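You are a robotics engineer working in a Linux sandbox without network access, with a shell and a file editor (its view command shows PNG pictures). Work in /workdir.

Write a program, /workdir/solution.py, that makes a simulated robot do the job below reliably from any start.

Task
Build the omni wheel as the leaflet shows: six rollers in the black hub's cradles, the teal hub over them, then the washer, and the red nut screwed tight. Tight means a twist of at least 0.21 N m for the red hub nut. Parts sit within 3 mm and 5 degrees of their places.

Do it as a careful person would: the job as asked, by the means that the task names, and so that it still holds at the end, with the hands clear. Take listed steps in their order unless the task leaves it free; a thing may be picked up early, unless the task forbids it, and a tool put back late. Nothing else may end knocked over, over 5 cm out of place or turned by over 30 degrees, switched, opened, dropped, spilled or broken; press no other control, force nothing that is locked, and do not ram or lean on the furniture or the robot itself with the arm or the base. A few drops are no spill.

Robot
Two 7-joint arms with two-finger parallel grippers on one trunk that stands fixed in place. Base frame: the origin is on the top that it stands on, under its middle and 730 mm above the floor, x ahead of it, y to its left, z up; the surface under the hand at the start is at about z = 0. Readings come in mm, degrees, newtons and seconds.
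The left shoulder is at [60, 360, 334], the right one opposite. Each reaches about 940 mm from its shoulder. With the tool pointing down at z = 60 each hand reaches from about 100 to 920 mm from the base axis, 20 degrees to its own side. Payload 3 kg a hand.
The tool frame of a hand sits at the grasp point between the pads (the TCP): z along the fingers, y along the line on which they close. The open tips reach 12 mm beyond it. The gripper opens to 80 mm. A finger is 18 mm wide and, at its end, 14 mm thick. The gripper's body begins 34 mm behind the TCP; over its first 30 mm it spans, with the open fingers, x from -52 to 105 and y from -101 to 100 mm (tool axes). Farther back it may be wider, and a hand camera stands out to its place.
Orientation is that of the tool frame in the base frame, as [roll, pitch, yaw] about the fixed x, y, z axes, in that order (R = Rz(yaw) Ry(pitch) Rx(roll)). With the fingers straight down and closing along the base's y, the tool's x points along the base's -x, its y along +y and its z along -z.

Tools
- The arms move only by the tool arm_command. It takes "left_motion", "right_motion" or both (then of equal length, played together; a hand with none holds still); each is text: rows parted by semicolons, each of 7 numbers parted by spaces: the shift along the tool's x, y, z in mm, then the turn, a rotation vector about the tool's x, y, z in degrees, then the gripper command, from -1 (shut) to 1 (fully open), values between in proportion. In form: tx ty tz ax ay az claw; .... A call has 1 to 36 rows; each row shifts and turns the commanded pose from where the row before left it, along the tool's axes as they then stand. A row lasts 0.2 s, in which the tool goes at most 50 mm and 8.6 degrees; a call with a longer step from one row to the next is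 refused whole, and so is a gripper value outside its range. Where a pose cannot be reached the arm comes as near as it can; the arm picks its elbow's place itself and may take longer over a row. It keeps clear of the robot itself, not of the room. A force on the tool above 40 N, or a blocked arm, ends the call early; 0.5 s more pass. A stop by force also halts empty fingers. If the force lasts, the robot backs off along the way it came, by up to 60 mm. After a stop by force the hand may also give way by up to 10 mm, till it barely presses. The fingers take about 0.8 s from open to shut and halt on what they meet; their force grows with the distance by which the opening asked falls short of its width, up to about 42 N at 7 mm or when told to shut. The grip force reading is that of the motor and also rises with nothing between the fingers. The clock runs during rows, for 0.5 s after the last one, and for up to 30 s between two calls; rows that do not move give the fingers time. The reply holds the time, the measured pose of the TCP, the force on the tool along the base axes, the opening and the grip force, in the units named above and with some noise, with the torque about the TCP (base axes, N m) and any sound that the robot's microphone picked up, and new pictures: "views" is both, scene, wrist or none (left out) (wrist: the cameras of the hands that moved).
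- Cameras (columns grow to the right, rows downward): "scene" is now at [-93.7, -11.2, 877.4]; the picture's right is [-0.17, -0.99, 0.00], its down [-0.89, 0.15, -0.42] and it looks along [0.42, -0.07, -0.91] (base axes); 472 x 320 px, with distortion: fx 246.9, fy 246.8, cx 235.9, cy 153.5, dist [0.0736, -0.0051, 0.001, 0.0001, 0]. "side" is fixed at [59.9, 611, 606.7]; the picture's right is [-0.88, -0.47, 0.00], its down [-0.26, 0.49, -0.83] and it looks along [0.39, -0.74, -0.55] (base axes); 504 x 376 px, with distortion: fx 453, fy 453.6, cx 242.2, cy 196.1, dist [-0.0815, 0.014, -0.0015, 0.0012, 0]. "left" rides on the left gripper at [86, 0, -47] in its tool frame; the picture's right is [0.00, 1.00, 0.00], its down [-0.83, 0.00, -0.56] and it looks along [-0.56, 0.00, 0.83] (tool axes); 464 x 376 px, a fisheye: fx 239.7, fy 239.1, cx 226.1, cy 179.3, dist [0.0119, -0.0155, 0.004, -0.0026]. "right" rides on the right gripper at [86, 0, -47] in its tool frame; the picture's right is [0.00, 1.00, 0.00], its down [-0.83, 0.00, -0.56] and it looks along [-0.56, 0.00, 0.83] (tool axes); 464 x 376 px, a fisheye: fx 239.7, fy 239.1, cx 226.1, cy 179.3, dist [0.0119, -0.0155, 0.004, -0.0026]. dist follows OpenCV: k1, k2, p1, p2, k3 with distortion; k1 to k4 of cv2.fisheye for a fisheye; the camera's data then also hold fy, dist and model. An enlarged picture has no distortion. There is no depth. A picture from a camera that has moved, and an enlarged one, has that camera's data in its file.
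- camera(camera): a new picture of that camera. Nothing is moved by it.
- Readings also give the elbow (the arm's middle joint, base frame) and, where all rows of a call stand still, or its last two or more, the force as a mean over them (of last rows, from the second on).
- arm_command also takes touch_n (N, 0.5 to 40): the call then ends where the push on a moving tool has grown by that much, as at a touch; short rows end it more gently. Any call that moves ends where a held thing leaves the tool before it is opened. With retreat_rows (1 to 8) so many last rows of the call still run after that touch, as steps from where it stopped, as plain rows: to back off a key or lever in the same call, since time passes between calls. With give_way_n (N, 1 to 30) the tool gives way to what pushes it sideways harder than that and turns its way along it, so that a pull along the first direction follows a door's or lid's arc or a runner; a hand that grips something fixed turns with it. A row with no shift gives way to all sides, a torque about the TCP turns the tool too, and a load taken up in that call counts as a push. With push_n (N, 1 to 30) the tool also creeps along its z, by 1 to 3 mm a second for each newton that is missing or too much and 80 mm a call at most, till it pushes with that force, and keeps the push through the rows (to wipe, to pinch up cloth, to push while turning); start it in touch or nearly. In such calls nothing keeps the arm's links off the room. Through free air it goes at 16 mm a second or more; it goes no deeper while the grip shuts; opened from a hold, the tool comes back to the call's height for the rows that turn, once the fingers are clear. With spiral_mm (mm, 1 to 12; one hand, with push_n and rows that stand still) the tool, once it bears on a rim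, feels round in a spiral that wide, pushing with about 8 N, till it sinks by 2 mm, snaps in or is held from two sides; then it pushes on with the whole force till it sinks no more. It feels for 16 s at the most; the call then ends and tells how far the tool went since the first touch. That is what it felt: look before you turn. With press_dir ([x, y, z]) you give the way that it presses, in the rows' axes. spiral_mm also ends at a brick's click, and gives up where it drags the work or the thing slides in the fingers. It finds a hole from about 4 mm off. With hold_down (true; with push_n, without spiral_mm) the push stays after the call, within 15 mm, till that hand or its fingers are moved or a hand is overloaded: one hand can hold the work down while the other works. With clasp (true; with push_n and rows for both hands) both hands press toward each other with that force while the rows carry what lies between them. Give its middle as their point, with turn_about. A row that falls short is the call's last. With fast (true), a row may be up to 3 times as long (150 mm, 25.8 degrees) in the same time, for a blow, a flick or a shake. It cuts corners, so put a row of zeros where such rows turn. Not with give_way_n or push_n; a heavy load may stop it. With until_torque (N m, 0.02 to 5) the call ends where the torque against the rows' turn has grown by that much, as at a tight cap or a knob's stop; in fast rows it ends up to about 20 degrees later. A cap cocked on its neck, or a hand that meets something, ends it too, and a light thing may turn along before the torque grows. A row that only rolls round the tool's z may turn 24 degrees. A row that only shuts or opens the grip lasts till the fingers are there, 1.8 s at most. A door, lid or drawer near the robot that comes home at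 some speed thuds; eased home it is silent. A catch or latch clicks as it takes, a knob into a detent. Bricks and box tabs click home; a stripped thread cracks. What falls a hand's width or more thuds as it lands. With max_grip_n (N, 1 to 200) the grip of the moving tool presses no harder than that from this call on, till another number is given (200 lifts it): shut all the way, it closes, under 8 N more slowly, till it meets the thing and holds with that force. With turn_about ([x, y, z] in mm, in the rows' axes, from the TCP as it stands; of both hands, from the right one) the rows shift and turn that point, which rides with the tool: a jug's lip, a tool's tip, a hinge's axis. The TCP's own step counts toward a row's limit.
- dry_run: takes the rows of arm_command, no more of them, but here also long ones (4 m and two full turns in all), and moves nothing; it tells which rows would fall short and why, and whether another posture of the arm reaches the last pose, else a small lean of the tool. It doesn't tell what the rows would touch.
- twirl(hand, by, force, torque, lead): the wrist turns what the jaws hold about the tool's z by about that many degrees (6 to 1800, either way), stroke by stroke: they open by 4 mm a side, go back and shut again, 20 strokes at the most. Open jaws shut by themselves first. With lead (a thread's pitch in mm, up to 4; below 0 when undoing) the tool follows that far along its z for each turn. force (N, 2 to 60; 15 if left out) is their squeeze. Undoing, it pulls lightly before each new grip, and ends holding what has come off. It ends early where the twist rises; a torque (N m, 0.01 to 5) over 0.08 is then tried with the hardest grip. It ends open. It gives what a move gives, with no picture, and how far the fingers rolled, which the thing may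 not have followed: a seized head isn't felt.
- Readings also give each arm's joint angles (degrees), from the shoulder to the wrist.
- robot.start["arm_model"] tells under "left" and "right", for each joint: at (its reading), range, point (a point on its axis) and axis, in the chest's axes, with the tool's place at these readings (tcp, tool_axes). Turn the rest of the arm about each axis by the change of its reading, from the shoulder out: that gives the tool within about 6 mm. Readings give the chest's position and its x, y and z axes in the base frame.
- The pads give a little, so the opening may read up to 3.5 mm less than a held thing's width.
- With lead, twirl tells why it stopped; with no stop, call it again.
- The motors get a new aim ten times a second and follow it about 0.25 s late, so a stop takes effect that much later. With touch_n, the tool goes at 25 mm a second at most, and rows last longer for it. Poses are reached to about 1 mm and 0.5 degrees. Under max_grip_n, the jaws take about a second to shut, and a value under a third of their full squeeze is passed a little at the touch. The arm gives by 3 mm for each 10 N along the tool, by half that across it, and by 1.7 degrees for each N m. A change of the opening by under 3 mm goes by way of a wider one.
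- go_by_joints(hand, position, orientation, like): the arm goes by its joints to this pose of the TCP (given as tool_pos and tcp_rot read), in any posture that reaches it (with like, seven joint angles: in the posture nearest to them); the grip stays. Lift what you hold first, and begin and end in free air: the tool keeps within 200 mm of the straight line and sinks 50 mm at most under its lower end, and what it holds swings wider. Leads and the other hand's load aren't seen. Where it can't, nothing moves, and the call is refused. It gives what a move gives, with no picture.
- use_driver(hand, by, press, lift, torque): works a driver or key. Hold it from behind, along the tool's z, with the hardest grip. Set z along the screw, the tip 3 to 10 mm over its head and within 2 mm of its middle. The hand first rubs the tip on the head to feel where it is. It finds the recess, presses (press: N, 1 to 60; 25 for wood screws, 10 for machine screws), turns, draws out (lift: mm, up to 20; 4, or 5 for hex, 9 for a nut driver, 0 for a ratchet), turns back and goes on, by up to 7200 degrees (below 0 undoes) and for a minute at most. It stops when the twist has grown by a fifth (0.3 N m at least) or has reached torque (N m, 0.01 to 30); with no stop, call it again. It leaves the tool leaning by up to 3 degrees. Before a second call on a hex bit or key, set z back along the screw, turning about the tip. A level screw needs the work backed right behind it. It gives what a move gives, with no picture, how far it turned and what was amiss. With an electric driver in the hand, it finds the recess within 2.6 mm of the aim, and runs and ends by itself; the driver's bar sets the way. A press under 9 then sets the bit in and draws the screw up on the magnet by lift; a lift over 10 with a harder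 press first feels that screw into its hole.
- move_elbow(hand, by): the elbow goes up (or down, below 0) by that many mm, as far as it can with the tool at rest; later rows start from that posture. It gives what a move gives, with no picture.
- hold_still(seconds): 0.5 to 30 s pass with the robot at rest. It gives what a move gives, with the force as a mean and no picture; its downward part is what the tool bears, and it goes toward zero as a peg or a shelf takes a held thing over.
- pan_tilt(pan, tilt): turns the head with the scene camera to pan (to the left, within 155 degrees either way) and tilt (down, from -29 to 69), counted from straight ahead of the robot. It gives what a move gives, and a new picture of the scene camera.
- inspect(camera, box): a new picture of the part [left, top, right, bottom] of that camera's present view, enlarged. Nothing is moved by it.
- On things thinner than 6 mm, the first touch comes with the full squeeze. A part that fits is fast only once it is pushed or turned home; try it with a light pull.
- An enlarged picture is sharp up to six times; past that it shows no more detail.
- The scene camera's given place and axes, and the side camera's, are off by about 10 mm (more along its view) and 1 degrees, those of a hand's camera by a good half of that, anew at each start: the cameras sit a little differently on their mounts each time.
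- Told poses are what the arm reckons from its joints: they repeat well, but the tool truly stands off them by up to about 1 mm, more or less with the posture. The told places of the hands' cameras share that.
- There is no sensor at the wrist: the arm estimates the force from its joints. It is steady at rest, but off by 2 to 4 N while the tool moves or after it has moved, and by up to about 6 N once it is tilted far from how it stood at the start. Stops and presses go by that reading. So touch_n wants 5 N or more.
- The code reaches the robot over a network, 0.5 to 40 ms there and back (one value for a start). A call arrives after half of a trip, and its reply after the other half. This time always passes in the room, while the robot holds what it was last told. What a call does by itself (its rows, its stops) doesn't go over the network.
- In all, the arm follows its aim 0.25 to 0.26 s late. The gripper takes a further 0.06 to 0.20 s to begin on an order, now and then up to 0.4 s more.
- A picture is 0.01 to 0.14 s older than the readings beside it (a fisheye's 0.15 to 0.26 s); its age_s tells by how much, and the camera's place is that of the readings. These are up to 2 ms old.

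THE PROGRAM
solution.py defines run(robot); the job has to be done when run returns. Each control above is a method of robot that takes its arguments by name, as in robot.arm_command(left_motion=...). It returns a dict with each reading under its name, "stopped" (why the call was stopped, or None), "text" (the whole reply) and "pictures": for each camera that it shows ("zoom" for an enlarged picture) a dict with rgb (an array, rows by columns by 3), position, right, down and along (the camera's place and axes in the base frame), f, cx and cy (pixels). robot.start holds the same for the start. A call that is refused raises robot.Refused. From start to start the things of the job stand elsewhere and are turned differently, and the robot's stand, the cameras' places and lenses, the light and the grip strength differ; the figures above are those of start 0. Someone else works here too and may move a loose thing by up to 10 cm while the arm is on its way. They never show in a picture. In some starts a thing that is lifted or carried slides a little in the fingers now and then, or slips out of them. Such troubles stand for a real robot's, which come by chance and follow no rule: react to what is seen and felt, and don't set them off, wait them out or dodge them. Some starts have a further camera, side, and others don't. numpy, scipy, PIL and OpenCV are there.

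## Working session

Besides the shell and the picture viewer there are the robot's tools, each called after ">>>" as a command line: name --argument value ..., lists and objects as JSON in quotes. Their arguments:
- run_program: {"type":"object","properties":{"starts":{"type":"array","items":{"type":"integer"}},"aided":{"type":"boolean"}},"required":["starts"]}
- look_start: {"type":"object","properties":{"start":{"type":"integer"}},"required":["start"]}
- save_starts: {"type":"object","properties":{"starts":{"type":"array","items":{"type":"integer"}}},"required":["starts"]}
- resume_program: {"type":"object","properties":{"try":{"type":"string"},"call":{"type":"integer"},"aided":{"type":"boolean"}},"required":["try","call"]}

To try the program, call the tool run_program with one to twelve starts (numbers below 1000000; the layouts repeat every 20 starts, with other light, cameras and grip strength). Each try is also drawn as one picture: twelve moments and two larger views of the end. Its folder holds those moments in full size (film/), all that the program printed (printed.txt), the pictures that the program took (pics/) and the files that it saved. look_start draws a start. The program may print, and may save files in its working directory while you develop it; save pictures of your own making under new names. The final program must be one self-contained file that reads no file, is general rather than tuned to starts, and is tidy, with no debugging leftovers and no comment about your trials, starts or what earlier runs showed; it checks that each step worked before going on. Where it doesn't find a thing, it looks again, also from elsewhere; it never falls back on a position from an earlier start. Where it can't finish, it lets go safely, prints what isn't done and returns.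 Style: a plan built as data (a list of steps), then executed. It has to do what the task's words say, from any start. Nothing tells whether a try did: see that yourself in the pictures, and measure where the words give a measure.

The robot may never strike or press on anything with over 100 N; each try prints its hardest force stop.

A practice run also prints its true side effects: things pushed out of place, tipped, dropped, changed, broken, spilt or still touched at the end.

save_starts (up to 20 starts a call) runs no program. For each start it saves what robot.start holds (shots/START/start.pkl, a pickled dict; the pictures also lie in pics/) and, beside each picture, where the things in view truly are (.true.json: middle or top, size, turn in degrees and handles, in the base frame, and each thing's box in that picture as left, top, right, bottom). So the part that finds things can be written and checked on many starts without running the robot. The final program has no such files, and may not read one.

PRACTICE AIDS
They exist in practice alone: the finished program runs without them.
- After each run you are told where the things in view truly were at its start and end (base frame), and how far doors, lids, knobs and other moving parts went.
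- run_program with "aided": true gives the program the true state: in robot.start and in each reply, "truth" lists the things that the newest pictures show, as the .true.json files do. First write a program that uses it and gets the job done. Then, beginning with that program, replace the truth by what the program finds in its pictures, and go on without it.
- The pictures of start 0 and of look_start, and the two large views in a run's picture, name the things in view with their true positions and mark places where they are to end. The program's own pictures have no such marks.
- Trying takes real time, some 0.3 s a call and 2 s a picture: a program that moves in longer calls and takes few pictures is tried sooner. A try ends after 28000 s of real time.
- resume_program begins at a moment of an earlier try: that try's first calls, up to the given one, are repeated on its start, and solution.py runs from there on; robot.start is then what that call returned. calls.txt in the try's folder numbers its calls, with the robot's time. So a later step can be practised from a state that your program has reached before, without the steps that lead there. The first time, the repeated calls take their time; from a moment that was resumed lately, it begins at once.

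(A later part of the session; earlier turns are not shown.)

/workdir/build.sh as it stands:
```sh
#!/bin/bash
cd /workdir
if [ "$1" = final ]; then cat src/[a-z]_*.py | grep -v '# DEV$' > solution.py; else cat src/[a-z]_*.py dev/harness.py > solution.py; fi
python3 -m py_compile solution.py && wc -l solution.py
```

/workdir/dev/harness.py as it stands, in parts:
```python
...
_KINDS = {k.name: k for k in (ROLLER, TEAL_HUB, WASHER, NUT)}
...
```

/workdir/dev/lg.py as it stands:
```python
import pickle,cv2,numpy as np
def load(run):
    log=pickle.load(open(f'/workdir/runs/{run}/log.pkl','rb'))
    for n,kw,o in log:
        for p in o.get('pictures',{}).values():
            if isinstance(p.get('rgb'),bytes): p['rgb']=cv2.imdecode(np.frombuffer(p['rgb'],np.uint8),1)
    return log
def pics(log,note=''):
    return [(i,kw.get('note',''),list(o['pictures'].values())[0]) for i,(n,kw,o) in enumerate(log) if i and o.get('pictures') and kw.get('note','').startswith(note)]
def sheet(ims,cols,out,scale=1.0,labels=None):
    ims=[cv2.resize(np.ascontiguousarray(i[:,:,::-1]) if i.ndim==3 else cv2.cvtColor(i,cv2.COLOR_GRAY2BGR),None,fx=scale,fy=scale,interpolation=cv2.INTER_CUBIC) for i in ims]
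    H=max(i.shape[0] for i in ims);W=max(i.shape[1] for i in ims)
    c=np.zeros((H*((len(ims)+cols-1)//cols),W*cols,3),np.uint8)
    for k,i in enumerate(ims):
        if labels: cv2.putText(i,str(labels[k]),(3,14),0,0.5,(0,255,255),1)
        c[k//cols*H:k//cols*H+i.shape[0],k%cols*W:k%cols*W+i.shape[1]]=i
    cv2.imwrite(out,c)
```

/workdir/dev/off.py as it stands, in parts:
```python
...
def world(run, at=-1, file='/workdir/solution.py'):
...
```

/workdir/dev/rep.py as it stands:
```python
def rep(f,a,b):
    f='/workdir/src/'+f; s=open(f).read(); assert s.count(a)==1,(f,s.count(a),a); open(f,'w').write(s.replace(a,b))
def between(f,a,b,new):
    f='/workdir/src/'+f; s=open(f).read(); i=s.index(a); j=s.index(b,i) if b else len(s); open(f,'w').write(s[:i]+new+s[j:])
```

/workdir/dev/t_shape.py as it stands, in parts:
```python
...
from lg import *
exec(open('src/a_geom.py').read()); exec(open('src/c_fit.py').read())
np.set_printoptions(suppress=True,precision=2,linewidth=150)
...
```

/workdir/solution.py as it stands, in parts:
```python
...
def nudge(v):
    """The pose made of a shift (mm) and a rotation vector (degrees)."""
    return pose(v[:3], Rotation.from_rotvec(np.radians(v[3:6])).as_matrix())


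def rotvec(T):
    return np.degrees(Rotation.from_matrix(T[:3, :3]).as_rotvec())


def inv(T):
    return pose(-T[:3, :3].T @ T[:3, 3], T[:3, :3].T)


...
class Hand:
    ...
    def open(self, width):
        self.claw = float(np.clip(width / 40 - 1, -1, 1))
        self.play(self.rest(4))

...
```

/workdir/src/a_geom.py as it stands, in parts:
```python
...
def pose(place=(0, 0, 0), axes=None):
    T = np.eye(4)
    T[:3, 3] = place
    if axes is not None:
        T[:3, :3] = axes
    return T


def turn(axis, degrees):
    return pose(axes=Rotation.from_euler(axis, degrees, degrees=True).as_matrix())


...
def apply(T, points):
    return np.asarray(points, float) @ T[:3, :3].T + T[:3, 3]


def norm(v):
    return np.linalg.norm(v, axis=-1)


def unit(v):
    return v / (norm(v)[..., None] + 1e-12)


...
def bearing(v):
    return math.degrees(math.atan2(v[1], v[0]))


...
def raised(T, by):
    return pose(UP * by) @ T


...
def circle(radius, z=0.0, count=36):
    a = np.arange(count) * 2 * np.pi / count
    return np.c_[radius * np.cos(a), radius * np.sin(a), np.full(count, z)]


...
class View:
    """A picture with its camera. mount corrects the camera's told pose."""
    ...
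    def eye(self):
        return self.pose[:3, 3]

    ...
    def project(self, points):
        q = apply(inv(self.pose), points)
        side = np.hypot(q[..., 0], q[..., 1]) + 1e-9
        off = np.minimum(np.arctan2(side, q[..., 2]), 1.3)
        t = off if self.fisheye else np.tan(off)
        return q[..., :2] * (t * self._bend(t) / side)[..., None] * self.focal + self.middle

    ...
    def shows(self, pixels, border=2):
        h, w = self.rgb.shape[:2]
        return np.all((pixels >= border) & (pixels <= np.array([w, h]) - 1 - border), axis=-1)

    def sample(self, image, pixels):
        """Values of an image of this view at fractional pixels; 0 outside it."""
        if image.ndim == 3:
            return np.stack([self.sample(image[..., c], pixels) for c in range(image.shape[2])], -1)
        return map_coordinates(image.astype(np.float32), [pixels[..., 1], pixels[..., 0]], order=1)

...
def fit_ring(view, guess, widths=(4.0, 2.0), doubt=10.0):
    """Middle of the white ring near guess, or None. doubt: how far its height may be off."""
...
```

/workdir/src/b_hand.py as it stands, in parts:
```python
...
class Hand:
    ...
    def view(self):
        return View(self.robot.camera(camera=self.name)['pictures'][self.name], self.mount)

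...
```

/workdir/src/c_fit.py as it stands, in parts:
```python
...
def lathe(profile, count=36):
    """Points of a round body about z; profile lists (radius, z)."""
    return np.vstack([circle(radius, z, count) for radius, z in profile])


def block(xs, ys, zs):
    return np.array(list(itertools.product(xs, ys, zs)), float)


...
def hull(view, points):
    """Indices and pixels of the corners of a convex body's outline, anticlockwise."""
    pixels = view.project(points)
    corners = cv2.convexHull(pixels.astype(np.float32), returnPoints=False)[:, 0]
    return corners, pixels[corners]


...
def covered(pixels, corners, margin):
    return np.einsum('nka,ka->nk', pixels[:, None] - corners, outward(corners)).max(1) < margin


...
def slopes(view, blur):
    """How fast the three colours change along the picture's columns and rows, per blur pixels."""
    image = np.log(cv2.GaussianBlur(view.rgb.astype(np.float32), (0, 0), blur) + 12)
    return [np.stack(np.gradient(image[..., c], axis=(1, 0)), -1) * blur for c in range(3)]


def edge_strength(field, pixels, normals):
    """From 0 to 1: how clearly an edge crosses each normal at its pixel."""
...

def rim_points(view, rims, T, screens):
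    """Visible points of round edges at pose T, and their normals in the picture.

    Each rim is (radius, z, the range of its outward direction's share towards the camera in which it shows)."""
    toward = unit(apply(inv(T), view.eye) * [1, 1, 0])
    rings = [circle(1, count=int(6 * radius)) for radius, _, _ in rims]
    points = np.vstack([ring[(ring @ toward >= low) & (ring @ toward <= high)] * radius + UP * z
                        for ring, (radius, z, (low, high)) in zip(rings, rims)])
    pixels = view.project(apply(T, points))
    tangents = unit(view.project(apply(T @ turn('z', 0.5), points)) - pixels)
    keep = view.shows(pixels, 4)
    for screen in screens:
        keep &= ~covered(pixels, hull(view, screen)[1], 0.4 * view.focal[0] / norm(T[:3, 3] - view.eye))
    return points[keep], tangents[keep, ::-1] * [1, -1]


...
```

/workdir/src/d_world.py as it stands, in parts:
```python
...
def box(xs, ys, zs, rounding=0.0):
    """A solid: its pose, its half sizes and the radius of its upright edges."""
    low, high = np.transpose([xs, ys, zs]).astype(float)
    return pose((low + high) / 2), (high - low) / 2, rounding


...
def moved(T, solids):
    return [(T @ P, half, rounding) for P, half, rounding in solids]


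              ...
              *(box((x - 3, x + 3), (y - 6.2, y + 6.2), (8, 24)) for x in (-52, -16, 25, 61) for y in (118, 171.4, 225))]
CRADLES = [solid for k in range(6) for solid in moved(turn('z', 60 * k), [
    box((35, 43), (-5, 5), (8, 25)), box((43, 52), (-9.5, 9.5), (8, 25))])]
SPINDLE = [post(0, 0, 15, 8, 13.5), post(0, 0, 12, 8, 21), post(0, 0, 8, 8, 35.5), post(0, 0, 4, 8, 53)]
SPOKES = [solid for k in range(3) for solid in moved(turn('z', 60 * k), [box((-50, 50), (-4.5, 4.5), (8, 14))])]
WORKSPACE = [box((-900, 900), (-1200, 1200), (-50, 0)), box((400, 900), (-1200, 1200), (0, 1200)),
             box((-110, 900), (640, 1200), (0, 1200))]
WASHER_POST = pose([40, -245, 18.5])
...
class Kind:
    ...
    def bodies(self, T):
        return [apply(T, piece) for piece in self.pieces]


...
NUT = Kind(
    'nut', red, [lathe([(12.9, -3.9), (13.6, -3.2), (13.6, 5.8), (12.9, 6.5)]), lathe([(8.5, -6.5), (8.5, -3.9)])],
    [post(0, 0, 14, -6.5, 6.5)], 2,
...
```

```bash
cd /workdir && grep -v "seen\|survey\|take " runs/036_start1003/printed.txt | sed -n '9,16p;24,36p;52,64p;72,82p' | cut -c1-220; for s in 1010 1013 1016; do echo == $s; grep "lowered\|: the\|: nei\|mount\|REFUSED" runs/036_start$s/printed.txt | grep -v "survey" | cut -c1-150; done
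```

```text
   [65] seated roller [243.5 -90.3  18.9] yaw -60.2 tilt 0.4 share 0.88 | err [ 1.5  0.7 -0.1] true yaw 120.0 tilt 0 z [9.0, 29.0]
plan left roller [185.77  38.03  18.1 ] cost 2.2 lean [3.64] grip 0.0 30.0
   [74] close roller [185.4  38.4  17.8] yaw 163.5 tilt -4.1 share 1.00 | err [ 0.4  0.4 -0.2] true yaw 164.0 tilt 4 z [7.0, 29.0]
   gripped 18.4 14.4
   [80] held roller [182.8  39.2  57.3] yaw 163.5 tilt -4.1 share 1.00 | err [0.8 0.2 0.3] true yaw 164.0 tilt 4 z [46.0, 68.0] in hand [0.66 0.69 8.14] axis [57.3 -0.1  0.3]
   [82] arm_command stopped: stopped in row 7 (left hand): the held thing left the tool
six rollers in the cradles: the left hand did not arrive (stopped in row 7 (left hand): the held thing left the tool; the commanded pose is now the measured one)
plan left roller [404.17 -48.15  10.05] cost 0.4 lean [3.73] grip 0.0 30.0
   [125] close roller [ 401.3 -145.7   10. ] yaw 31.4 tilt 4.1 share 1.00 | err [ 1.3  0.3 -0. ] true yaw 32.0 tilt 60 z [-5.0, 24.0]
   gripped 18.4 16.0
   [130] held roller [ 398.7 -146.9   49.4] yaw 31.2 tilt 3.8 share 1.00 | err [0.7 0.1 0.4] true yaw 31.0 tilt 60 z [35.0, 64.0] in hand [-0.08  0.06  8.37] axis [-57.3  -0.1   0.4]
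   [134] held roller [279.7 -27.7  43.5] yaw 0.1 tilt 0.2 share 1.00 | err [ 0.7  0.3 -0.5] true yaw 0.0 tilt 69 z [31.0, 56.0] in hand [0.02 0.17 8.41] axis [-57.3   0.1   0.2]
   [136] arm_command stopped: stopped in row 7 (left hand): touch
   lowered [ 0.47 -0.72  6.73] [-0.5, 0.3, 1.2] lean [8.91]
   [138] held roller [278.6 -26.9  39.2] yaw -1.1 tilt -7.5 share 1.00 | err [1.6 1.1 0.2] true yaw -1.0 tilt 69 z [24.0, 54.0] in hand [0.04 0.51 7.96] axis [-56.8   0.6   7.6]
   [144] arm_command stopped: stopped in row 9 (left hand): touch
   lowered [0.48 0.6  0.18] [-1.4, 1.5, 2.9] lean [11.1]
   [147] seated roller [279.5 -27.6  18.9] yaw 179.8 tilt -0.2 share 0.81 | err [ 1.5  0.4 -0.1] true yaw 0.0 tilt 60 z [6.0, 32.0]
plan left roller [183.88  36.9   18.14] cost 2.1 lean [3.13] grip 0.0 30.0
   [156] close roller [184.1  37.6  18. ] yaw 165.8 tilt -4.4 share 1.00 | err [ 1.1  0.6 -0. ] true yaw 166.0 tilt 4 z [7.0, 29.0]
   gripped 18.4 16.7
   [244] close roller [282.   49.2  17.9] yaw 111.6 tilt -3.6 share 1.00 | err [ 0.   0.2 -0.1] true yaw -68.0 tilt 4 z [7.0, 29.0]
   gripped 18.4 15.5
   [249] held roller [280.7  49.6  58.4] yaw 138.9 tilt 6.0 share 1.00 | err [-0.3 -0.4  0.4] true yaw -41.0 tilt 7 z [46.0, 71.0] in hand [0.98 0.05 6.94] axis [-56.5  -2.7  -9.3]
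   [253] held roller [314.6 -91.2  44.5] yaw 60.2 tilt -0.4 share 0.98 | err [-0.4 -0.2  0.5] true yaw -120.0 tilt 1 z [34.0, 54.0] in hand [1.19 0.09 6.84] axis [-56.5  -2.7  -8.9]
   [259] arm_command stopped: stopped in row 8 (right hand): touch
   lowered [-0.1  -0.1   4.49] [-1.5, 1.3, 2.2] lean [10.53]
   [261] held roller [313.6 -90.3  39.7] yaw 59.3 tilt 16.1 share 0.96 | err [-0.4 -0.3 -0.3] true yaw -121.0 tilt 18 z [24.0, 55.0] in hand [ 1.56 -0.19  6.31] axis [-52.   -1.5 -24. ]
   [267] arm_command stopped: stopped in row 10 (right hand): touch
   lowered [0.08 0.17 1.26] [-2.0, -1.2, 3.2] lean [25.53]
   [270] seated roller [313.3 -90.5  19.2] yaw 59.6 tilt 0.6 share 0.95 | err [-0.7 -0.5  0.2] true yaw -120.0 tilt 0 z [9.0, 29.0]
plan left teal hub [ 214.4  -216.95   18.63] cost 0.4 lean [3.69] grip 0.0 42.0
   [283] close teal hub [ 214.5 -216.3   18.5] yaw 49.6 tilt 3.8 share 0.91 | err [1.5 0.7 0.5] true yaw -160.0 tilt 4 z [7.0, 30.0]
   gripped 31.0 15.7
   [315] close washer [ 319.  -314.    18.1] yaw -0.1 tilt 1.0 share 1.04 | err [ 1.   0.  -0.9] true yaw -90.0 tilt 0 z [17.0, 20.0]
   gripped 26.8 15.0
   [324] held washer [ 319.4 -314.    58.2] yaw 0.0 tilt 1.8 share 1.13 | err [ 1.4 -0.  -0.8] true yaw -90.0 tilt 2 z [57.0, 61.0] in hand [ 0.34 -0.38  8.19] axis [  0.2   1.  -57.3]
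   [326] arm_command stopped: stopped in row 13 (left hand): the held thing left the tool
washer on the teal hub: the left hand did not arrive (stopped in row 13 (left hand): the held thing left the tool; the commanded pose is now the measured one)
   [334] find washer [ 315.7 -312.4   17. ] yaw -0.1 tilt 9.3 share 0.50 | err [  15.7 -119.4    7. ] true yaw -81.0 tilt 0 z [8.0, 11.0]
   [335] find washer [280.9 -66.8  37.6] yaw -0.0 tilt 2.5 share 0.60 | err [-19.1 126.2  27.6] true yaw -81.0 tilt 0 z [8.0, 11.0]
   tile [   0. -120.    0.] 0.8 [ 300.93 -193.5     9.5 ]
   [337] find washer [ 300.5 -193.2    9.5] yaw 0.0 tilt 2.7 share 1.10 | err [ 0.5 -0.2 -0.5] true yaw -81.0 tilt 0 z [8.0, 11.0]
washer on the teal hub: neither hand can get at the washer
washer on the teal hub: neither hand can get at the washer
== 1010
left mount [-5.64 -7.12 13.  ] [ 0.14 -0.36 -0.2 ] hub [327.96 -19.     8.  ] 0.87 yaw 0.02488362773905638
   lowered [-0.22 -0.34 -0.45] [1.9, 1.5, 1.1] lean [4.55]
   lowered [-0.01 -1.   -0.54] [1.3, -0.1, 5.6] lean [12.48]
right mount [-1.49  3.36 -1.26] [-0.26 -0.24  0.52] hub [327.7  -19.87   8.  ] 0.7 yaw -0.007716046597602657
six rollers in the cradles: the pictures of the board do not agree
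right mount [-1.57  3.3  -1.09] [-0.3  -0.17  0.38] hub [327.85 -19.84   8.  ] 0.59 yaw -0.004122675028600717
   lowered [-0.83  0.44 -0.44] [0.7, -0.9, 2.1] lean [6.92]
   lowered [-0.53  0.1   0.36] [-0.9, -1.1, 1.0] lean [6.02]
   lowered [0.45 0.56 9.2 ] [-0.5, -0.9, 0.2] lean [9.19]
   lowered [ 0.73  0.18 -0.45] [-0.4, -1.1, 0.5] lean [10.46]
   lowered [-0.1   0.54 -0.22] [0.4, -0.6, 0.3] lean [6.99]
   lowered [ 0.03 -0.   -0.33] [0.1, 0.4, 0.1] lean [1.03]
   lowered [ 0.18 -0.11  3.67] [0.7, -1.8, 1.3] lean [10.02]
   lowered [-0.56  0.03  0.62] [2.1, -1.0, 0.4] lean [0.96]
== 1013
left mount [ 5.63  0.48 -6.18] [0.74 0.08 0.15] hub [226.92 -69.77   8.  ] 0.43 yaw 0.10033700225479435
   lowered [-0.26 -0.52 -0.18] [0.6, 0.7, 3.9] lean [8.38]
right mount [ 2.44  8.08 -1.83] [-0.02 -0.18  0.13] hub [227.66 -71.01   8.  ] 0.75 yaw -0.31892923236352155
   lowered [0.45 0.22 8.28] [0.2, -0.2, -0.2] lean [6.7]
   lowered [-0.24  0.04  6.62] [0.6, -0.1, 1.0] lean [9.93]
   lowered [-0.52  0.2   6.67] [-0.9, 2.3, 1.1] lean [20.4]
   lowered [-0.01  0.16  0.69] [-1.7, 0.4, 2.4] lean [35.07]
   lowered [0.24 0.23 7.69] [-1.5, 0.1, -0.1] lean [6.]
   lowered [-0.36 -0.26  0.27] [0.8, 0.7, 1.9] lean [11.27]
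   lowered [ 0.41  0.06 -0.44] [-0.1, 0.0, 0.7] lean [6.01]
   lowered [-0.21  0.73 -0.89] [-0.2, 1.4, -1.0] lean [4.08]
   lowered [-0.31 -0.08 -0.11] [0.8, -0.3, -0.4] lean [9.97]
   lowered [-0.03  0.4   0.27] [0.6, 0.3, -1.8] lean [20.38]
   lowered [ 0.07 -0.29 13.67] [0.9, -1.2, -2.1] lean [3.03]
   lowered [-0.02 -0.24  3.71] [-0.6, -0.3, -0.4] lean [1.28]
red nut on the thread: the left hand has no clear way
red nut on the thread: the left hand has no clear way
red nut on the thread: the left hand has no clear way
red nut on the thread: the left hand has no clear way
red nut on the thread: the left hand has no clear way
   lowered [ 0.16 -0.59  0.46] [1.1, -0.1, -0.5] lean [17.]
== 1016
left mount [-4.41  0.15  2.29] [ 0.61  0.16 -0.36] hub [329.52 -69.73   8.  ] 0.61 yaw -0.07978237291484871
   lowered [ 0.06  0.27 -0.58] [-0.3, -1.4, 0.9] lean [9.34]
   lowered [-0.12 -0.59 -0.1 ] [-0.3, -0.4, 4.6] lean [9.39]
right mount [-1.87  0.94  6.56] [-0.33  0.35  0.32] hub [327.32 -69.67   8.  ] 0.33 yaw 0.43888322354967735
   lowered [-0.03 -0.42 -0.49] [0.8, 0.9, 1.3] lean [8.7]
   lowered [-0.01 -0.    0.35] [1.4, 0.8, 1.8] lean [12.34]
   lowered [-0.   -0.66  4.37] [1.7, 0.5, 2.1] lean [9.47]
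   lowered [-0.39 -0.83  5.56] [2.2, 0.1, 1.2] lean [19.19]
   lowered [-0.47 -0.35  8.37] [-0.6, 1.0, 0.0] lean [30.81]
   lowered [-0.11  0.53  6.16] [0.6, -0.2, 2.8] lean [40.53]
   lowered [-0.31 -0.09 10.38] [0.0, 0.4, 2.6] lean [46.73]
   lowered [-0.34 -0.64 11.28] [0.2, -0.5, 1.6] lean [48.11]
   lowered [ 0.67 -0.31 11.19] [-0.3, 0.2, 2.4] lean [48.09]
   lowered [ 0.56  0.51 13.95] [1.2, 0.0, 0.0] lean [51.47]
six rollers in the cradles: the roller will not go into its place
   lowered [ 0.15 -0.05  0.26] [0.5, 0.5, 0.9] lean [5.5]
   lowered [-0.12 -0.25 -0.56] [0.3, 0.6, 3.8] lean [7.65]
   lowered [0.02 0.2  0.34] [1.8, 1.0, 1.3] lean [0.16]
   lowered [0.24 0.25 2.2 ] [0.0, 0.5, 2.2] lean [9.42]
   lowered [0.1  0.33 3.86] [0.2, 1.6, 1.1] lean [16.63]
   lowered [-0.28 -0.28  4.72] [1.6, 1.4, 1.2] lean [11.11]
   lowered [-0.16  0.05  4.35] [1.5, 0.5, 1.1] lean [10.17]
   lowered [-0.33  0.17  0.19] [0.7, 1.7, 2.4] lean [7.14]
```

```bash
cd /workdir && grep -n "lowered\|held" runs/036_start1016/printed.txt | sed -n '13,24p' | cut -c1-200; cat > /tmp/v.py <<'E'
import sys,pickle; sys.path.insert(0,'/workdir/dev'); import lg, numpy as np
log=lg.load(sys.argv[1]); a,b=int(sys.argv[2]),int(sys.argv[3])
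P=[(i,p) for i,n,p in lg.pics(log) if a<=i<=b]
print([(i,p['rgb'].shape) for i,p in P])
lg.sheet([np.clip((p['rgb']/255.)**0.6*255,0,255).astype(np.uint8) for i,p in P],int(sys.argv[4]),'/tmp/v.png',float(sys.argv[5]),[i for i,p in P])
E
n=$(grep -B2 "lowered \[-0.   -0.66" runs/036_start1016/printed.txt | head -1 | sed 's/ *\[\([0-9]*\)\].*/\1/'); python3 /tmp/v.py 036_start1016 $((n-1)) $((n+9)) 3 1.2
```

```text
51:   [203] held roller [332.7 166.8  57.5] yaw 21.1 tilt 3.3 share 1.00 | err [-1.3  0.8 -0.5] true yaw -159.0 tilt 4 z [47.0, 69.0] in hand [ 6.06 -0.38  8.23] axis [57.3  0.   0.7]
52:   [207] held roller [363.3 -91.1  43.5] yaw -119.4 tilt 0.9 share 0.96 | err [-0.7 -0.1  0.5] true yaw 61.0 tilt 9 z [32.0, 55.0] in hand [6.59 0.07 7.8 ] axis [57.3  0.1 -0.2]
54:   lowered [-0.   -0.66  4.37] [1.7, 0.5, 2.1] lean [9.47]
55:   [214] held roller [364.4 -89.7  39.5] yaw -121.0 tilt -16.0 share 0.96 | err [-0.6  0.3  0.5] true yaw 59.0 tilt 19 z [23.0, 56.0] in hand [ 6.94 -0.22  7.46] axis [55.1 -1.  15.6]
57:   lowered [-0.39 -0.83  5.56] [2.2, 0.1, 1.2] lean [19.19]
58:   [222] held roller [364.1 -89.5  40. ] yaw -121.4 tilt -13.7 share 0.98 | err [-0.9  0.5  0. ] true yaw 58.0 tilt 18 z [24.0, 56.0] in hand [6.91 0.06 7.23] axis [49.8 -1.7 28.2]
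60:   lowered [-0.47 -0.35  8.37] [-0.6, 1.0, 0.0] lean [30.81]
61:   [227] held roller [363.5 -89.6  39.7] yaw -120.9 tilt -9.3 share 0.88 | err [-0.5  0.4 -0.3] true yaw 59.0 tilt 13 z [26.0, 54.0] in hand [6.45 0.04 7.15] axis [44.6 -1.7 36. ]
63:   lowered [-0.11  0.53  6.16] [0.6, -0.2, 2.8] lean [40.53]
64:   [235] held roller [364.6 -91.9  39.8] yaw -120.5 tilt -3.4 share 0.85 | err [-0.4  0.1 -0.2] true yaw 58.0 tilt 14 z [25.0, 54.0] in hand [ 7.28 -0.11  6.98] axis [42.3 -1.1 38.7]
66:   lowered [-0.31 -0.09 10.38] [0.0, 0.4, 2.6] lean [46.73]
67:   [243] held roller [364.6 -89.1  39.6] yaw -120.6 tilt -1.6 share 0.87 | err [-0.4 -0.1  0.6] true yaw 58.0 tilt 21 z [24.0, 54.0] in hand [ 7.47 -0.12  6.44] axis [41.4 -1.1 39.6]
[(206, (464, 464, 3)), (207, (464, 464, 3)), (214, (464, 464, 3))]
```

View /tmp/v.png

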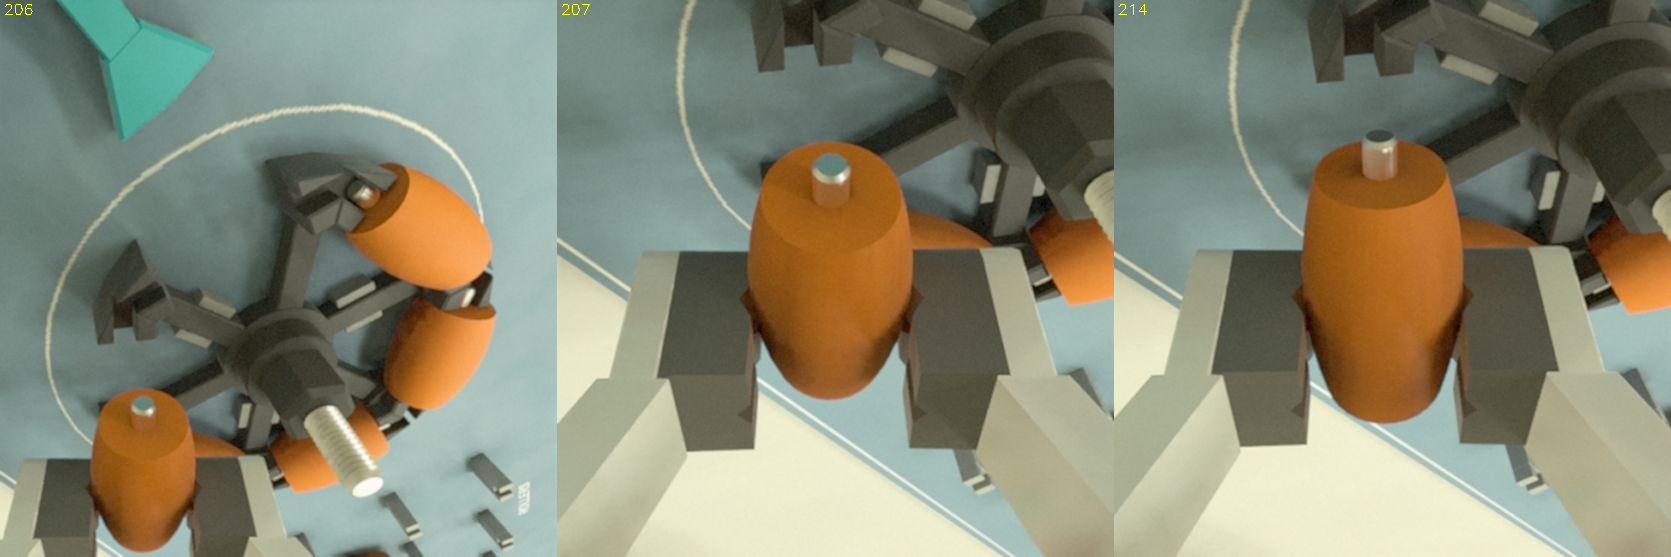

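```bash
cd /workdir && cat > /tmp/o.py <<'E'
import sys; sys.path.insert(0,'/workdir/dev'); sys.path.insert(0,'/workdir')
import lg, off, numpy as np, cv2
S,job,log=off.world('036_start1016',50)
h=job.hands[0]; hub=job.bench.hub
P=[(i,p) for i,n,p in lg.pics(log) if i<40 and p.get('model') is None][1:6]
ims=[]
for i,p in P:
    v=S.View(p,h.mount); m=S.fit_ring(v,hub[:3,3]+[0,0,8],doubt=0.3); print(i,v.eye,m)
    ks=sorted(range(6),key=lambda k:S.norm(S.apply(S.pose(m)@S.turn('z',60*k),[44,0,0])-v.eye))
    for k in (ks[0],ks[2],ks[5]):
        T=S.pose(m-[0,0,8])@S.turn('z',60*k)
        st=np.arange(-14,14,0.08); y,x=np.meshgrid(-st,-st)
        im=v.sample(v.rgb,v.project(S.apply(T,np.stack([x+43,y,0*x+25],-1))))
        im=np.clip((im/160.)**0.8*255,0,255).astype(np.uint8)
        for r in range(30,57,2):
            for c in range(-14,14,2): cv2.circle(im,(int((14-c)/0.08),int((14+43-r)/0.08)),1,(255,0,0) if r%10==0 or c==0 else (255,255,0),-1)
        ims.append(im)
lg.sheet([ims[3*j+k] for k in range(3) for j in range(5)],5,'/tmp/v.png')
E
OMP_NUM_THREADS=1 python3 /tmp/o.py
```

```text
15 [ 308.79 -183.83  196.39] [329.53 -69.95   8.1 ]
18 [250.61 -52.11 135.18] [329.51 -69.68   8.12]
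21 [284.75   3.51 214.82] [329.65 -69.71   8.25]
24 [446.24 -84.34 195.99] [329.54 -69.77   7.8 ]
27 [ 393.6  -125.38  141.18] [329.47 -69.63   7.8 ]
```

View /tmp/v.png

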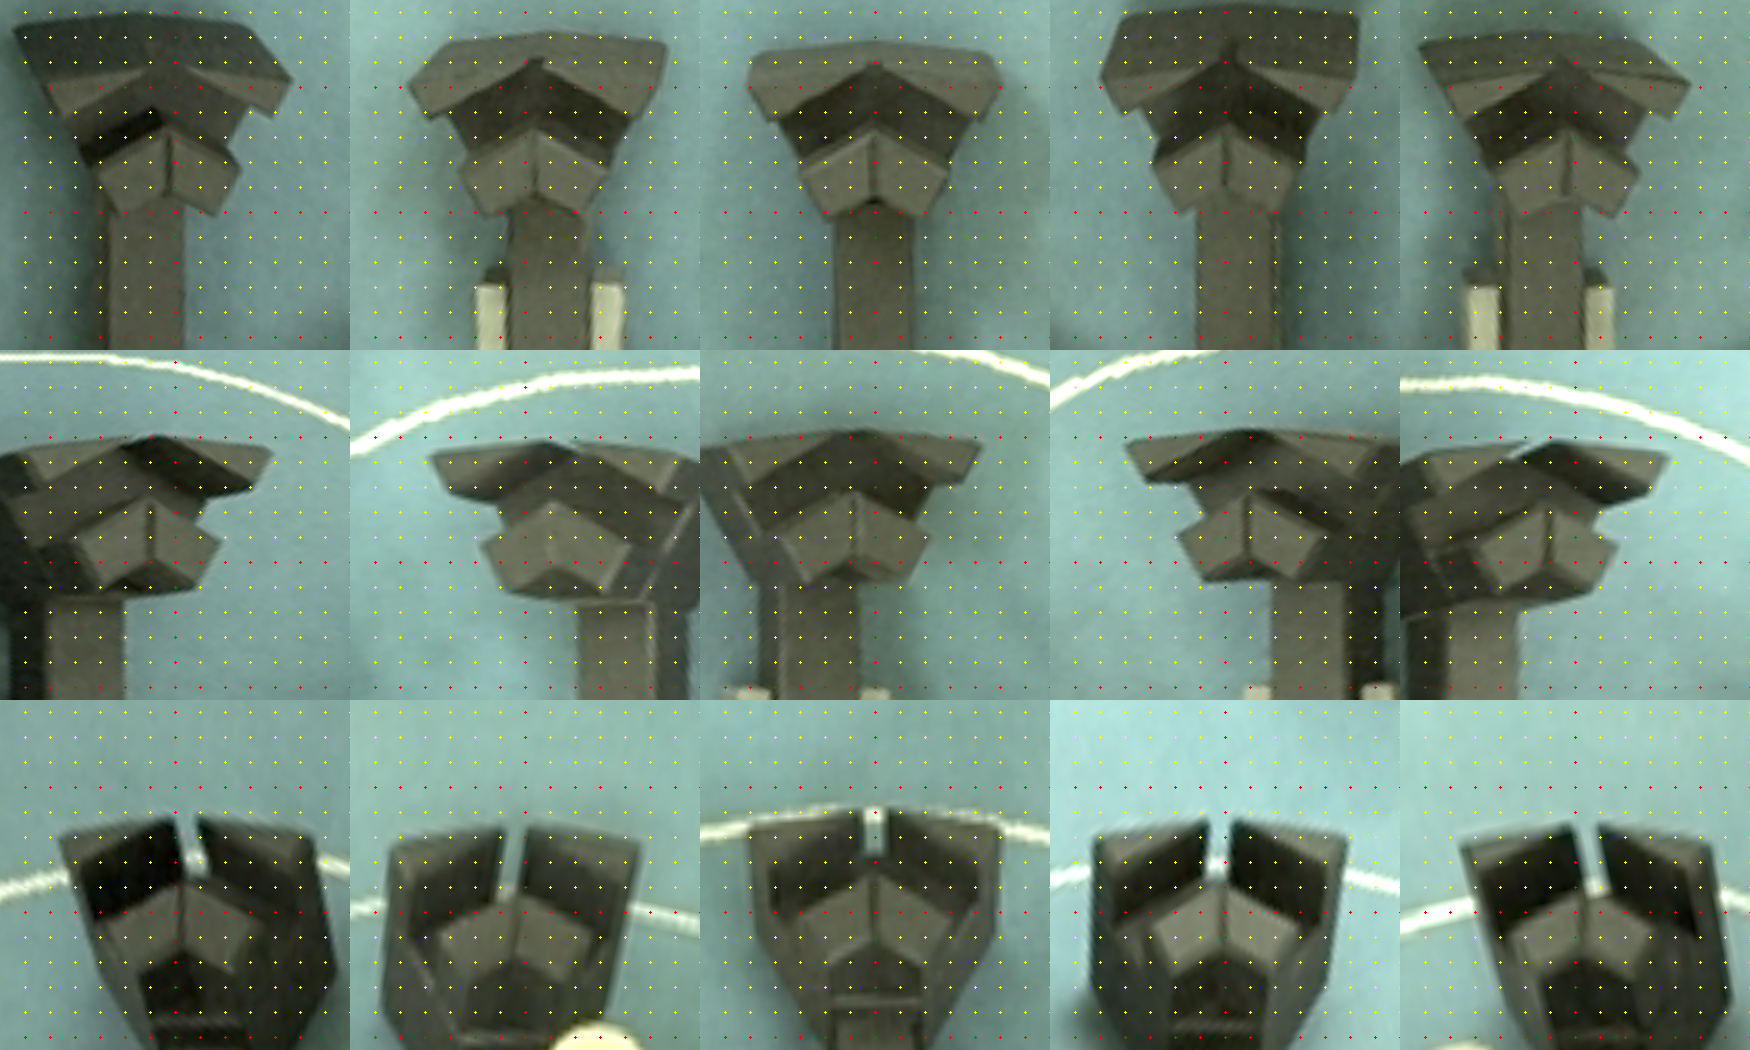

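```bash
cd /workdir && cat > /tmp/o.py <<'E'
import sys; sys.path.insert(0,'/workdir/dev'); sys.path.insert(0,'/workdir')
import lg, off, numpy as np, cv2
views=[]
for run in ('036_start1016','036_start1010','036_start1003'):
    S,job,log=off.world(run,50)
    h=job.hands[0]; hub=job.bench.hub
    for i,p in [(i,p) for i,n,p in lg.pics(log) if i<40 and p.get('model') is None][1:6]:
        v=S.View(p,h.mount); m=S.fit_ring(v,hub[:3,3]+[0,0,8],doubt=0.3); views.append((v,m))
X,Y=np.meshgrid(np.arange(10,30,0.04),np.arange(52,32,-0.04))
def stack(z,sub=1):
    out=[]
    for v,m in views:
        g=cv2.GaussianBlur(np.log(v.rgb.astype(np.float32).mean(-1)+8),(0,0),0.7); g=np.hypot(*np.gradient(g)); g=g/(g+0.03)
        for k in range(6):
            for sg in (1,-1):
                T=S.pose(m-[0,0,8])@S.turn('z',60*k-60)
                out.append(v.sample(g,v.project(S.apply(T,np.stack([sg*X,Y,0*X+z],-1)[::sub,::sub]))))
    return np.mean(out,0)
for z in np.arange(20,24.1,0.5):
    s=stack(z,4); print(z,np.hypot(*np.gradient(s)).mean()*100)
ims=[]
for z in (21.5,22,22.5):
    s=stack(z); im=cv2.cvtColor(np.clip(s/s.max()*255,0,255).astype(np.uint8),cv2.COLOR_GRAY2RGB)
    for x in range(10,30):
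        for y in range(33,52): cv2.circle(im,(int((x-10)/0.04),int((52-y)/0.04)),2 if x%5==0 and y%5==0 else 1,(255,0,0) if x%5==0 or y%5==0 else (255,255,0),-1)
    ims.append(im)
lg.sheet(ims,3,'/tmp/v.png')
E
OMP_NUM_THREADS=1 python3 /tmp/o.py
```

```text
20.0 1.2471817
20.5 1.4574361
21.0 1.7119418
21.5 1.8171495
22.0 1.742163
22.5 1.4926119
23.0 1.203744
23.5 1.0037227
24.0 0.8837107
```

View /tmp/v.png

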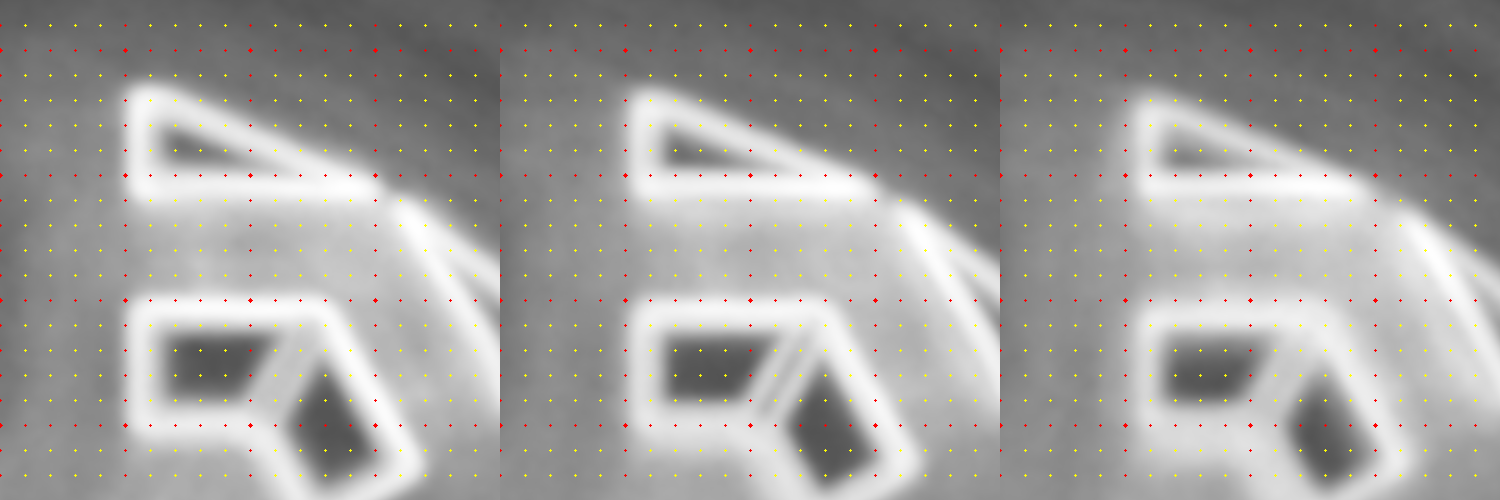

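```bash
cd /workdir && cat > /tmp/d.py <<'E'
import sys,pickle; sys.path.insert(0,'/workdir')
from solution import *
for run in sys.argv[1:]:
    log=pickle.load(open(f'/workdir/runs/{run}/log.pkl','rb')); prev=None; k=0
    for i,(n,kw,o) in enumerate(log):
        if n=='arm_command' and prev is not None and 60<i<135:
            h='left' if 'left_motion' in kw else 'right'
            P=lambda r: pose(r[h+'_tool_pos'],Rotation.from_euler('xyz',r[h+'_tcp_rot'],degrees=True).as_matrix())
            T=P(prev)
            for row in kw[h+'_motion'].split(';'): T=T@nudge([float(v) for v in row.split()][:6])
            d=T[:3,3]-P(prev)[:3,3]
            if norm(d)<45: print(i,'step',d,'err',P(o)[:3,3]-T[:3,3],'rot',rotvec(inv(T)@P(o)),'touch' if kw.get('touch_n') else '','STOP' if o['stopped'] else '')
        if 'left_tool_pos' in o: prev=o
E
python3 /tmp/d.py 036_start1016
```

```text
61 step [ 0.54 -0.17 -0.12] err [ 0.26 -0.33  0.22] rot [ 0.36 -0.11 -0.33]  
62 step [-0.26  0.33 -0.22] err [ 0.56 -0.13  0.22] rot [-0.33  0.27  0.11]  
63 step [-0.56  0.13 -0.22] err [-0.34  0.07  0.12] rot [-0.03 -0.23  0.19]  
64 step [  0.34  -0.07 -18.13] err [0.06 0.27 2.43] rot [0.37 0.07 0.14] touch STOP
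65 step [0. 0. 0.] err [ 0.   0.  -0.1] rot [0. 0. 0.]  
66 step [-5.96 -3.15 39.43] err [-0.44 -0.15 -0.23] rot [0. 0. 0.]  
70 step [0. 0. 0.] err [ 0.1  0.  -0.2] rot [-0.09  0.    0.18]  
72 step [0. 0. 0.] err [0.1 0.  0. ] rot [0. 0. 0.]  
74 step [0. 0. 0.] err [0. 0. 0.] rot [0. 0. 0.]  
78 step [ -0.01   2.56 -18.26] err [-0.39 -0.16 -0.04] rot [-0.2   0.06  0.06]  
79 step [0.39 0.16 0.04] err [-0.29 -0.16  0.06] rot [-0.2   0.06  0.06]  
80 step [ 0.29  0.16 -0.06] err [ 0.31  0.04 -0.04] rot [ 0.5  -0.05 -0.03]  
81 step [-0.31 -0.04  0.04] err [0.21 0.14 0.06] rot [-0.2   0.06  0.06]  
82 step [-0.21 -0.14 -0.06] err [ 0.21  0.14 -0.04] rot [-0.2   0.06  0.06]  
83 step [ -3.32   1.3  -21.69] err [-0.18  0.3  -0.21] rot [ 0.29  0.03 -0.14] touch 
84 step [0. 0. 0.] err [-0.1  0.1  0. ] rot [0. 0. 0.]  
85 step [ 5.76 -2.79 39.48] err [ 0.14 -0.01  0.02] rot [0. 0. 0.]  
91 step [-1.18  0.8  -9.9 ] err [-0.02  0.1   0.5 ] rot [-0.02 -0.    0.09]  
92 step [ 0.02 -0.11 -0.5 ] err [-0.02  0.21  0.5 ] rot [-0.02 -0.    0.09]  
93 step [ 0.02 -0.21 -0.5 ] err [-0.02  0.01 -0.7 ] rot [-0.02 -0.    0.09]  
94 step [ 0.02 -0.01  0.7 ] err [-0.02 -0.09  0.4 ] rot [-0.02 -0.    0.09]  
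95 step [ 0.02  0.09 -0.4 ] err [-0.02 -0.09 -0.3 ] rot [-0.03  0.08 -0.41]  
96 step [  0.02   0.09 -17.7 ] err [-0.12 -0.59  2.9 ] rot [-0.02 -0.    0.09] touch 
97 step [0. 0. 0.] err [0.  0.1 0. ] rot [0. 0. 0.]  
98 step [-5.49  3.55 39.46] err [ 0.09  0.35 -2.46] rot [ 0.1  0.  -0. ]  
103 step [0. 0. 0.] err [ 0.  -0.1 -0.1] rot [0. 0. 0.]  
106 step [0. 0. 0.] err [ 0.1 -0.1 -0.1] rot [ 0.1 -0.  -0. ]  
108 step [0. 0. 0.] err [0. 0. 0.] rot [ 0.04  0.   -0.09]  
109 step [0. 0. 0.] err [0. 0. 0.] rot [-0.04 -0.    0.09]  
130 step [0. 0. 0.] err [-0.1  0.   0.1] rot [0. 0. 0.]  
131 step [0. 0. 0.] err [ 0.   0.  -0.1] rot [0. 0. 0.]  
```

```bash
cd /workdir && cat > /tmp/e.py <<'E'
import sys; sys.path.insert(0,'/workdir/dev')
from rep import *
between('d_world.py','CRADLES = [','SPINDLE = ','''CRADLES = [solid for k in range(6) for solid in moved(turn('z', 60 * k), [
    box((36, 46), (-6.5, 6.5), (8, 22)), box((44, 51), (-10.5, 10.5), (8, 22))])]
JAW_EDGES = np.array([apply(turn('z', 60 * k), np.c_[edge, [21.6, 21.6]] * [1, side, 1]) for k in range(6) for side in (1, -1)
                      for edge in ([(15.7, 35.2), (15.7, 39.6)], [(15.7, 39.6), (22.5, 39.6)], [(15.7, 35.2), (20, 35.2)],
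                                   [(15.7, 44.45), (15.7, 48.5)], [(15.7, 44.45), (24, 44.45)], [(15.7, 48.5), (24, 44.85)])])
''')
rep('d_world.py',"apply(turn('z', 60 * k), np.c_[edge, [21.6, 21.6]] * [1, side, 1])","apply(turn('z', 60 * k), np.c_[edge, [21.6, 21.6]] * [side, 1, 1])")
rep('d_world.py',"[lathe([(12.9, -3.9), (13.6, -3.2), (13.6, 5.8), (12.9, 6.5)]), lathe([(8.5, -6.5), (8.5, -3.9)])]","[lathe([(13.05, -3.95), (13.75, -3.25), (13.75, 5.85), (13.05, 6.55)]), lathe([(8.6, -6.55), (8.6, -3.95)])]")
rep('c_fit.py','def rim_points(','''def unscreened(view, points, screens):
    pixels = view.project(points)
    keep = view.shows(pixels, 4)
    for screen in screens:
        keep &= ~covered(pixels, hull(view, screen)[1], 0.4 * view.focal[0] / norm(points[0] - view.eye))
    return keep


def fit_edges(view, edges, T, screens):
    """The small level shift and turn of T at which straight edges match best, and how well they do."""
    marks = np.vstack([a + np.linspace(0.2, 0.8, 5)[:, None] * (b - a) for a, b in edges])
    pixels = view.project(apply(T, marks))
    tangents = unit(view.project(apply(T, marks + np.repeat(edges[:, 1] - edges[:, 0], 5, 0) / 20)) - pixels)
    keep = unscreened(view, apply(T, marks), screens)
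    marks, normals = marks[keep], tangents[keep, ::-1] * [1, -1]
    if len(marks) < 50:
        return np.eye(4), 0.0
    best, match = np.zeros(3), 0.0
    for step in (0.4, 0.12):
        field = slopes(view, max(0.7, 0.8 * step * view.focal[0] / norm(T[:3, 3] - view.eye)))
        trials = best + step * block(*[range(-4, 5)] * 3)
        placed = np.array([apply(T @ nudge([x, y, 0, 0, 0, yaw]), marks) for x, y, yaw in trials])
        scores = edge_strength(field, view.project(placed), normals).mean(1)
        best, match = trials[scores.argmax()], scores.max()
    return nudge([*best[:2], 0, 0, 0, best[2]]), match


def rim_points(''')
between('c_fit.py','    keep = view.shows(pixels, 4)\n    for screen in screens:\n        keep &= ~covered(pixels, hull(view, screen)[1], 0.4 * view.focal[0] / norm(T[:3','    return points[keep], tangents','    keep = unscreened(view, apply(T, points), screens)\n')
E
python3 /tmp/e.py; ./build.sh
cat > /tmp/o.py <<'E'
import sys; sys.path.insert(0,'/workdir/dev'); sys.path.insert(0,'/workdir')
import lg, off, numpy as np, cv2, pickle
for run in sys.argv[1:]:
    fits=pickle.load(open(f'runs/{run}/fits.pkl','rb')); S,job,log=off.world(run,50); print(run)
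    for f,g in zip(fits,fits[1:]+[None]):
        i=f['i']
        if f['tag']=='held' and log[i-1][0]=='inspect':
            st=log[i][1]['state']; v=S.View(log[i-1][2]['pictures']['zoom'],f['mount']); hub=st['hub']
            m=S.fit_ring(v,hub[:3,3]+[0,0,8],doubt=0.3); T=S.raised(hub,m[2]-8)
            sc=f['fingers']+S._KINDS[f['kind']].bodies(f['T'])+[b for n,P in st['parts'] for b in S._KINDS[n].bodies(P)]+[S.apply(hub,S.lathe([(12,8),(8,36),(4,53)]))]
            d,q=S.fit_edges(v,S.JAW_EDGES,T,sc)
            print(i,st['hand'],f['kind'],'ring',m.round(2),'yaw',round(S.bearing(hub[:3,0]),2),'off',d[:2,3].round(2),round(S.bearing(d[:3,0]),2),'q',round(q,2),'next',g and g['tag'])
E
OMP_NUM_THREADS=1 python3 /tmp/o.py 036_start1016 036_start1013
cat > /tmp/r.py <<'E'
import sys,pickle,collections
log=pickle.load(open('/workdir/runs/036_start1013/log.pkl','rb'))
c=collections.Counter(o['text'][:230] for i,(n,kw,o) in enumerate(log) if n=='dry_run' and 'fall short' in o['text'])
for k,v in c.most_common(4): print(v,k)
print(sum(c.values()))
E
python3 /tmp/r.py
```

```text
1890 solution.py
036_start1016
58 left roller ring [329.72 -69.77   8.35] yaw -0.08 off [-0.24  0.  ] 0.4 q 0.76 next seated
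90 left roller ring [329.61 -69.9    8.64] yaw -0.08 off [-0.24  0.4 ] 0.0 q 0.75 next seated
147 right roller ring [327.22 -69.46   8.17] yaw 0.44 off [-0.28  0.28] -0.04 q 0.75 next seated
178 right roller ring [327.45 -69.94   8.16] yaw 0.44 off [ 0.  -0.4] -0.56 q 0.75 next seated
207 right roller ring [327.46 -69.37   8.62] yaw 0.44 off [-0.16 -0.68] -0.52 q 0.72 next held
288 right roller ring [327.53 -69.44   9.16] yaw 0.44 off [-0.28 -0.12] -0.68 q 0.73 next seated
344 right roller ring [327.56 -69.51   8.18] yaw 0.44 off [-0.28 -0.12] -0.4 q 0.76 next seated
375 right teal hub ring [327.53 -69.53   7.83] yaw 0.44 off [-0.4   0.24] -0.4 q 0.73 next seated
404 right washer ring [327.59 -69.73   8.11] yaw 0.44 off [0. 0.] 0.0 q 0.0 next seated
429 right nut ring [327.52 -69.55   8.25] yaw 0.44 off [0. 0.] 0.0 q 0.0 next held
036_start1013
58 left roller ring [226.7  -70.06   7.95] yaw 0.1 off [ 0.08 -0.16] 0.12 q 0.79 next seated
118 right roller ring [228.07 -71.24   8.23] yaw -0.32 off [-0.12  0.4 ] 0.24 q 0.7 next held
175 right roller ring [227.83 -70.36   8.09] yaw -0.32 off [0.28 0.4 ] -0.52 q 0.73 next held
215 right roller ring [227.68 -70.35   8.05] yaw -0.32 off [ 0.12 -0.36] 0.12 q 0.76 next seated
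241 right roller ring [227.79 -70.84   8.68] yaw -0.32 off [-0.4  0.4] -0.68 q 0.69 next seated
331 left roller ring [226.97 -69.65   8.41] yaw -0.32 off [-0.16  0.4 ] 0.12 q 0.8 next seated
364 left teal hub ring [227.13 -70.06   8.29] yaw -0.32 off [-0.12  0.4 ] 0.32 q 0.83 next seated
394 left washer ring [226.95 -70.25   7.96] yaw -0.32 off [0. 0.] 0.0 q 0.0 next held
516 left nut ring [227.14 -70.12   8.24] yaw -0.32 off [0. 0.] 0.0 q 0.0 next seated
4 left hand would fall short: row 28 (row 28: the arm would meet the robot's body; short by 8.0 mm and 4.0 degrees; no clear posture reaches the last pose from here; it does with the tool turned by [-15.0, 0.0, 1.0] degrees about th
4 left hand would fall short: row 29, 30 (row 29: the arm would meet the robot's body; short by 32.0 mm and 0.0 degrees; no clear posture reaches the last pose from here; it does with the tool turned by [-15.0, 0.0, 1.0] degrees abo
2 left hand would fall short: row 29, 30 (row 29: the arm would meet the robot's body; short by 10.0 mm and 4.0 degrees; no clear posture reaches the last pose from here; it does with the tool turned by [-15.0, 0.0, 1.0] degrees abo
2 left hand would fall short: row 29, 30 (row 29: the arm would meet the robot's body; short by 9.0 mm and 4.0 degrees; no clear posture reaches the last pose from here; it does with the tool turned by [-15.0, 0.0, 1.0] degrees abou
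51
```

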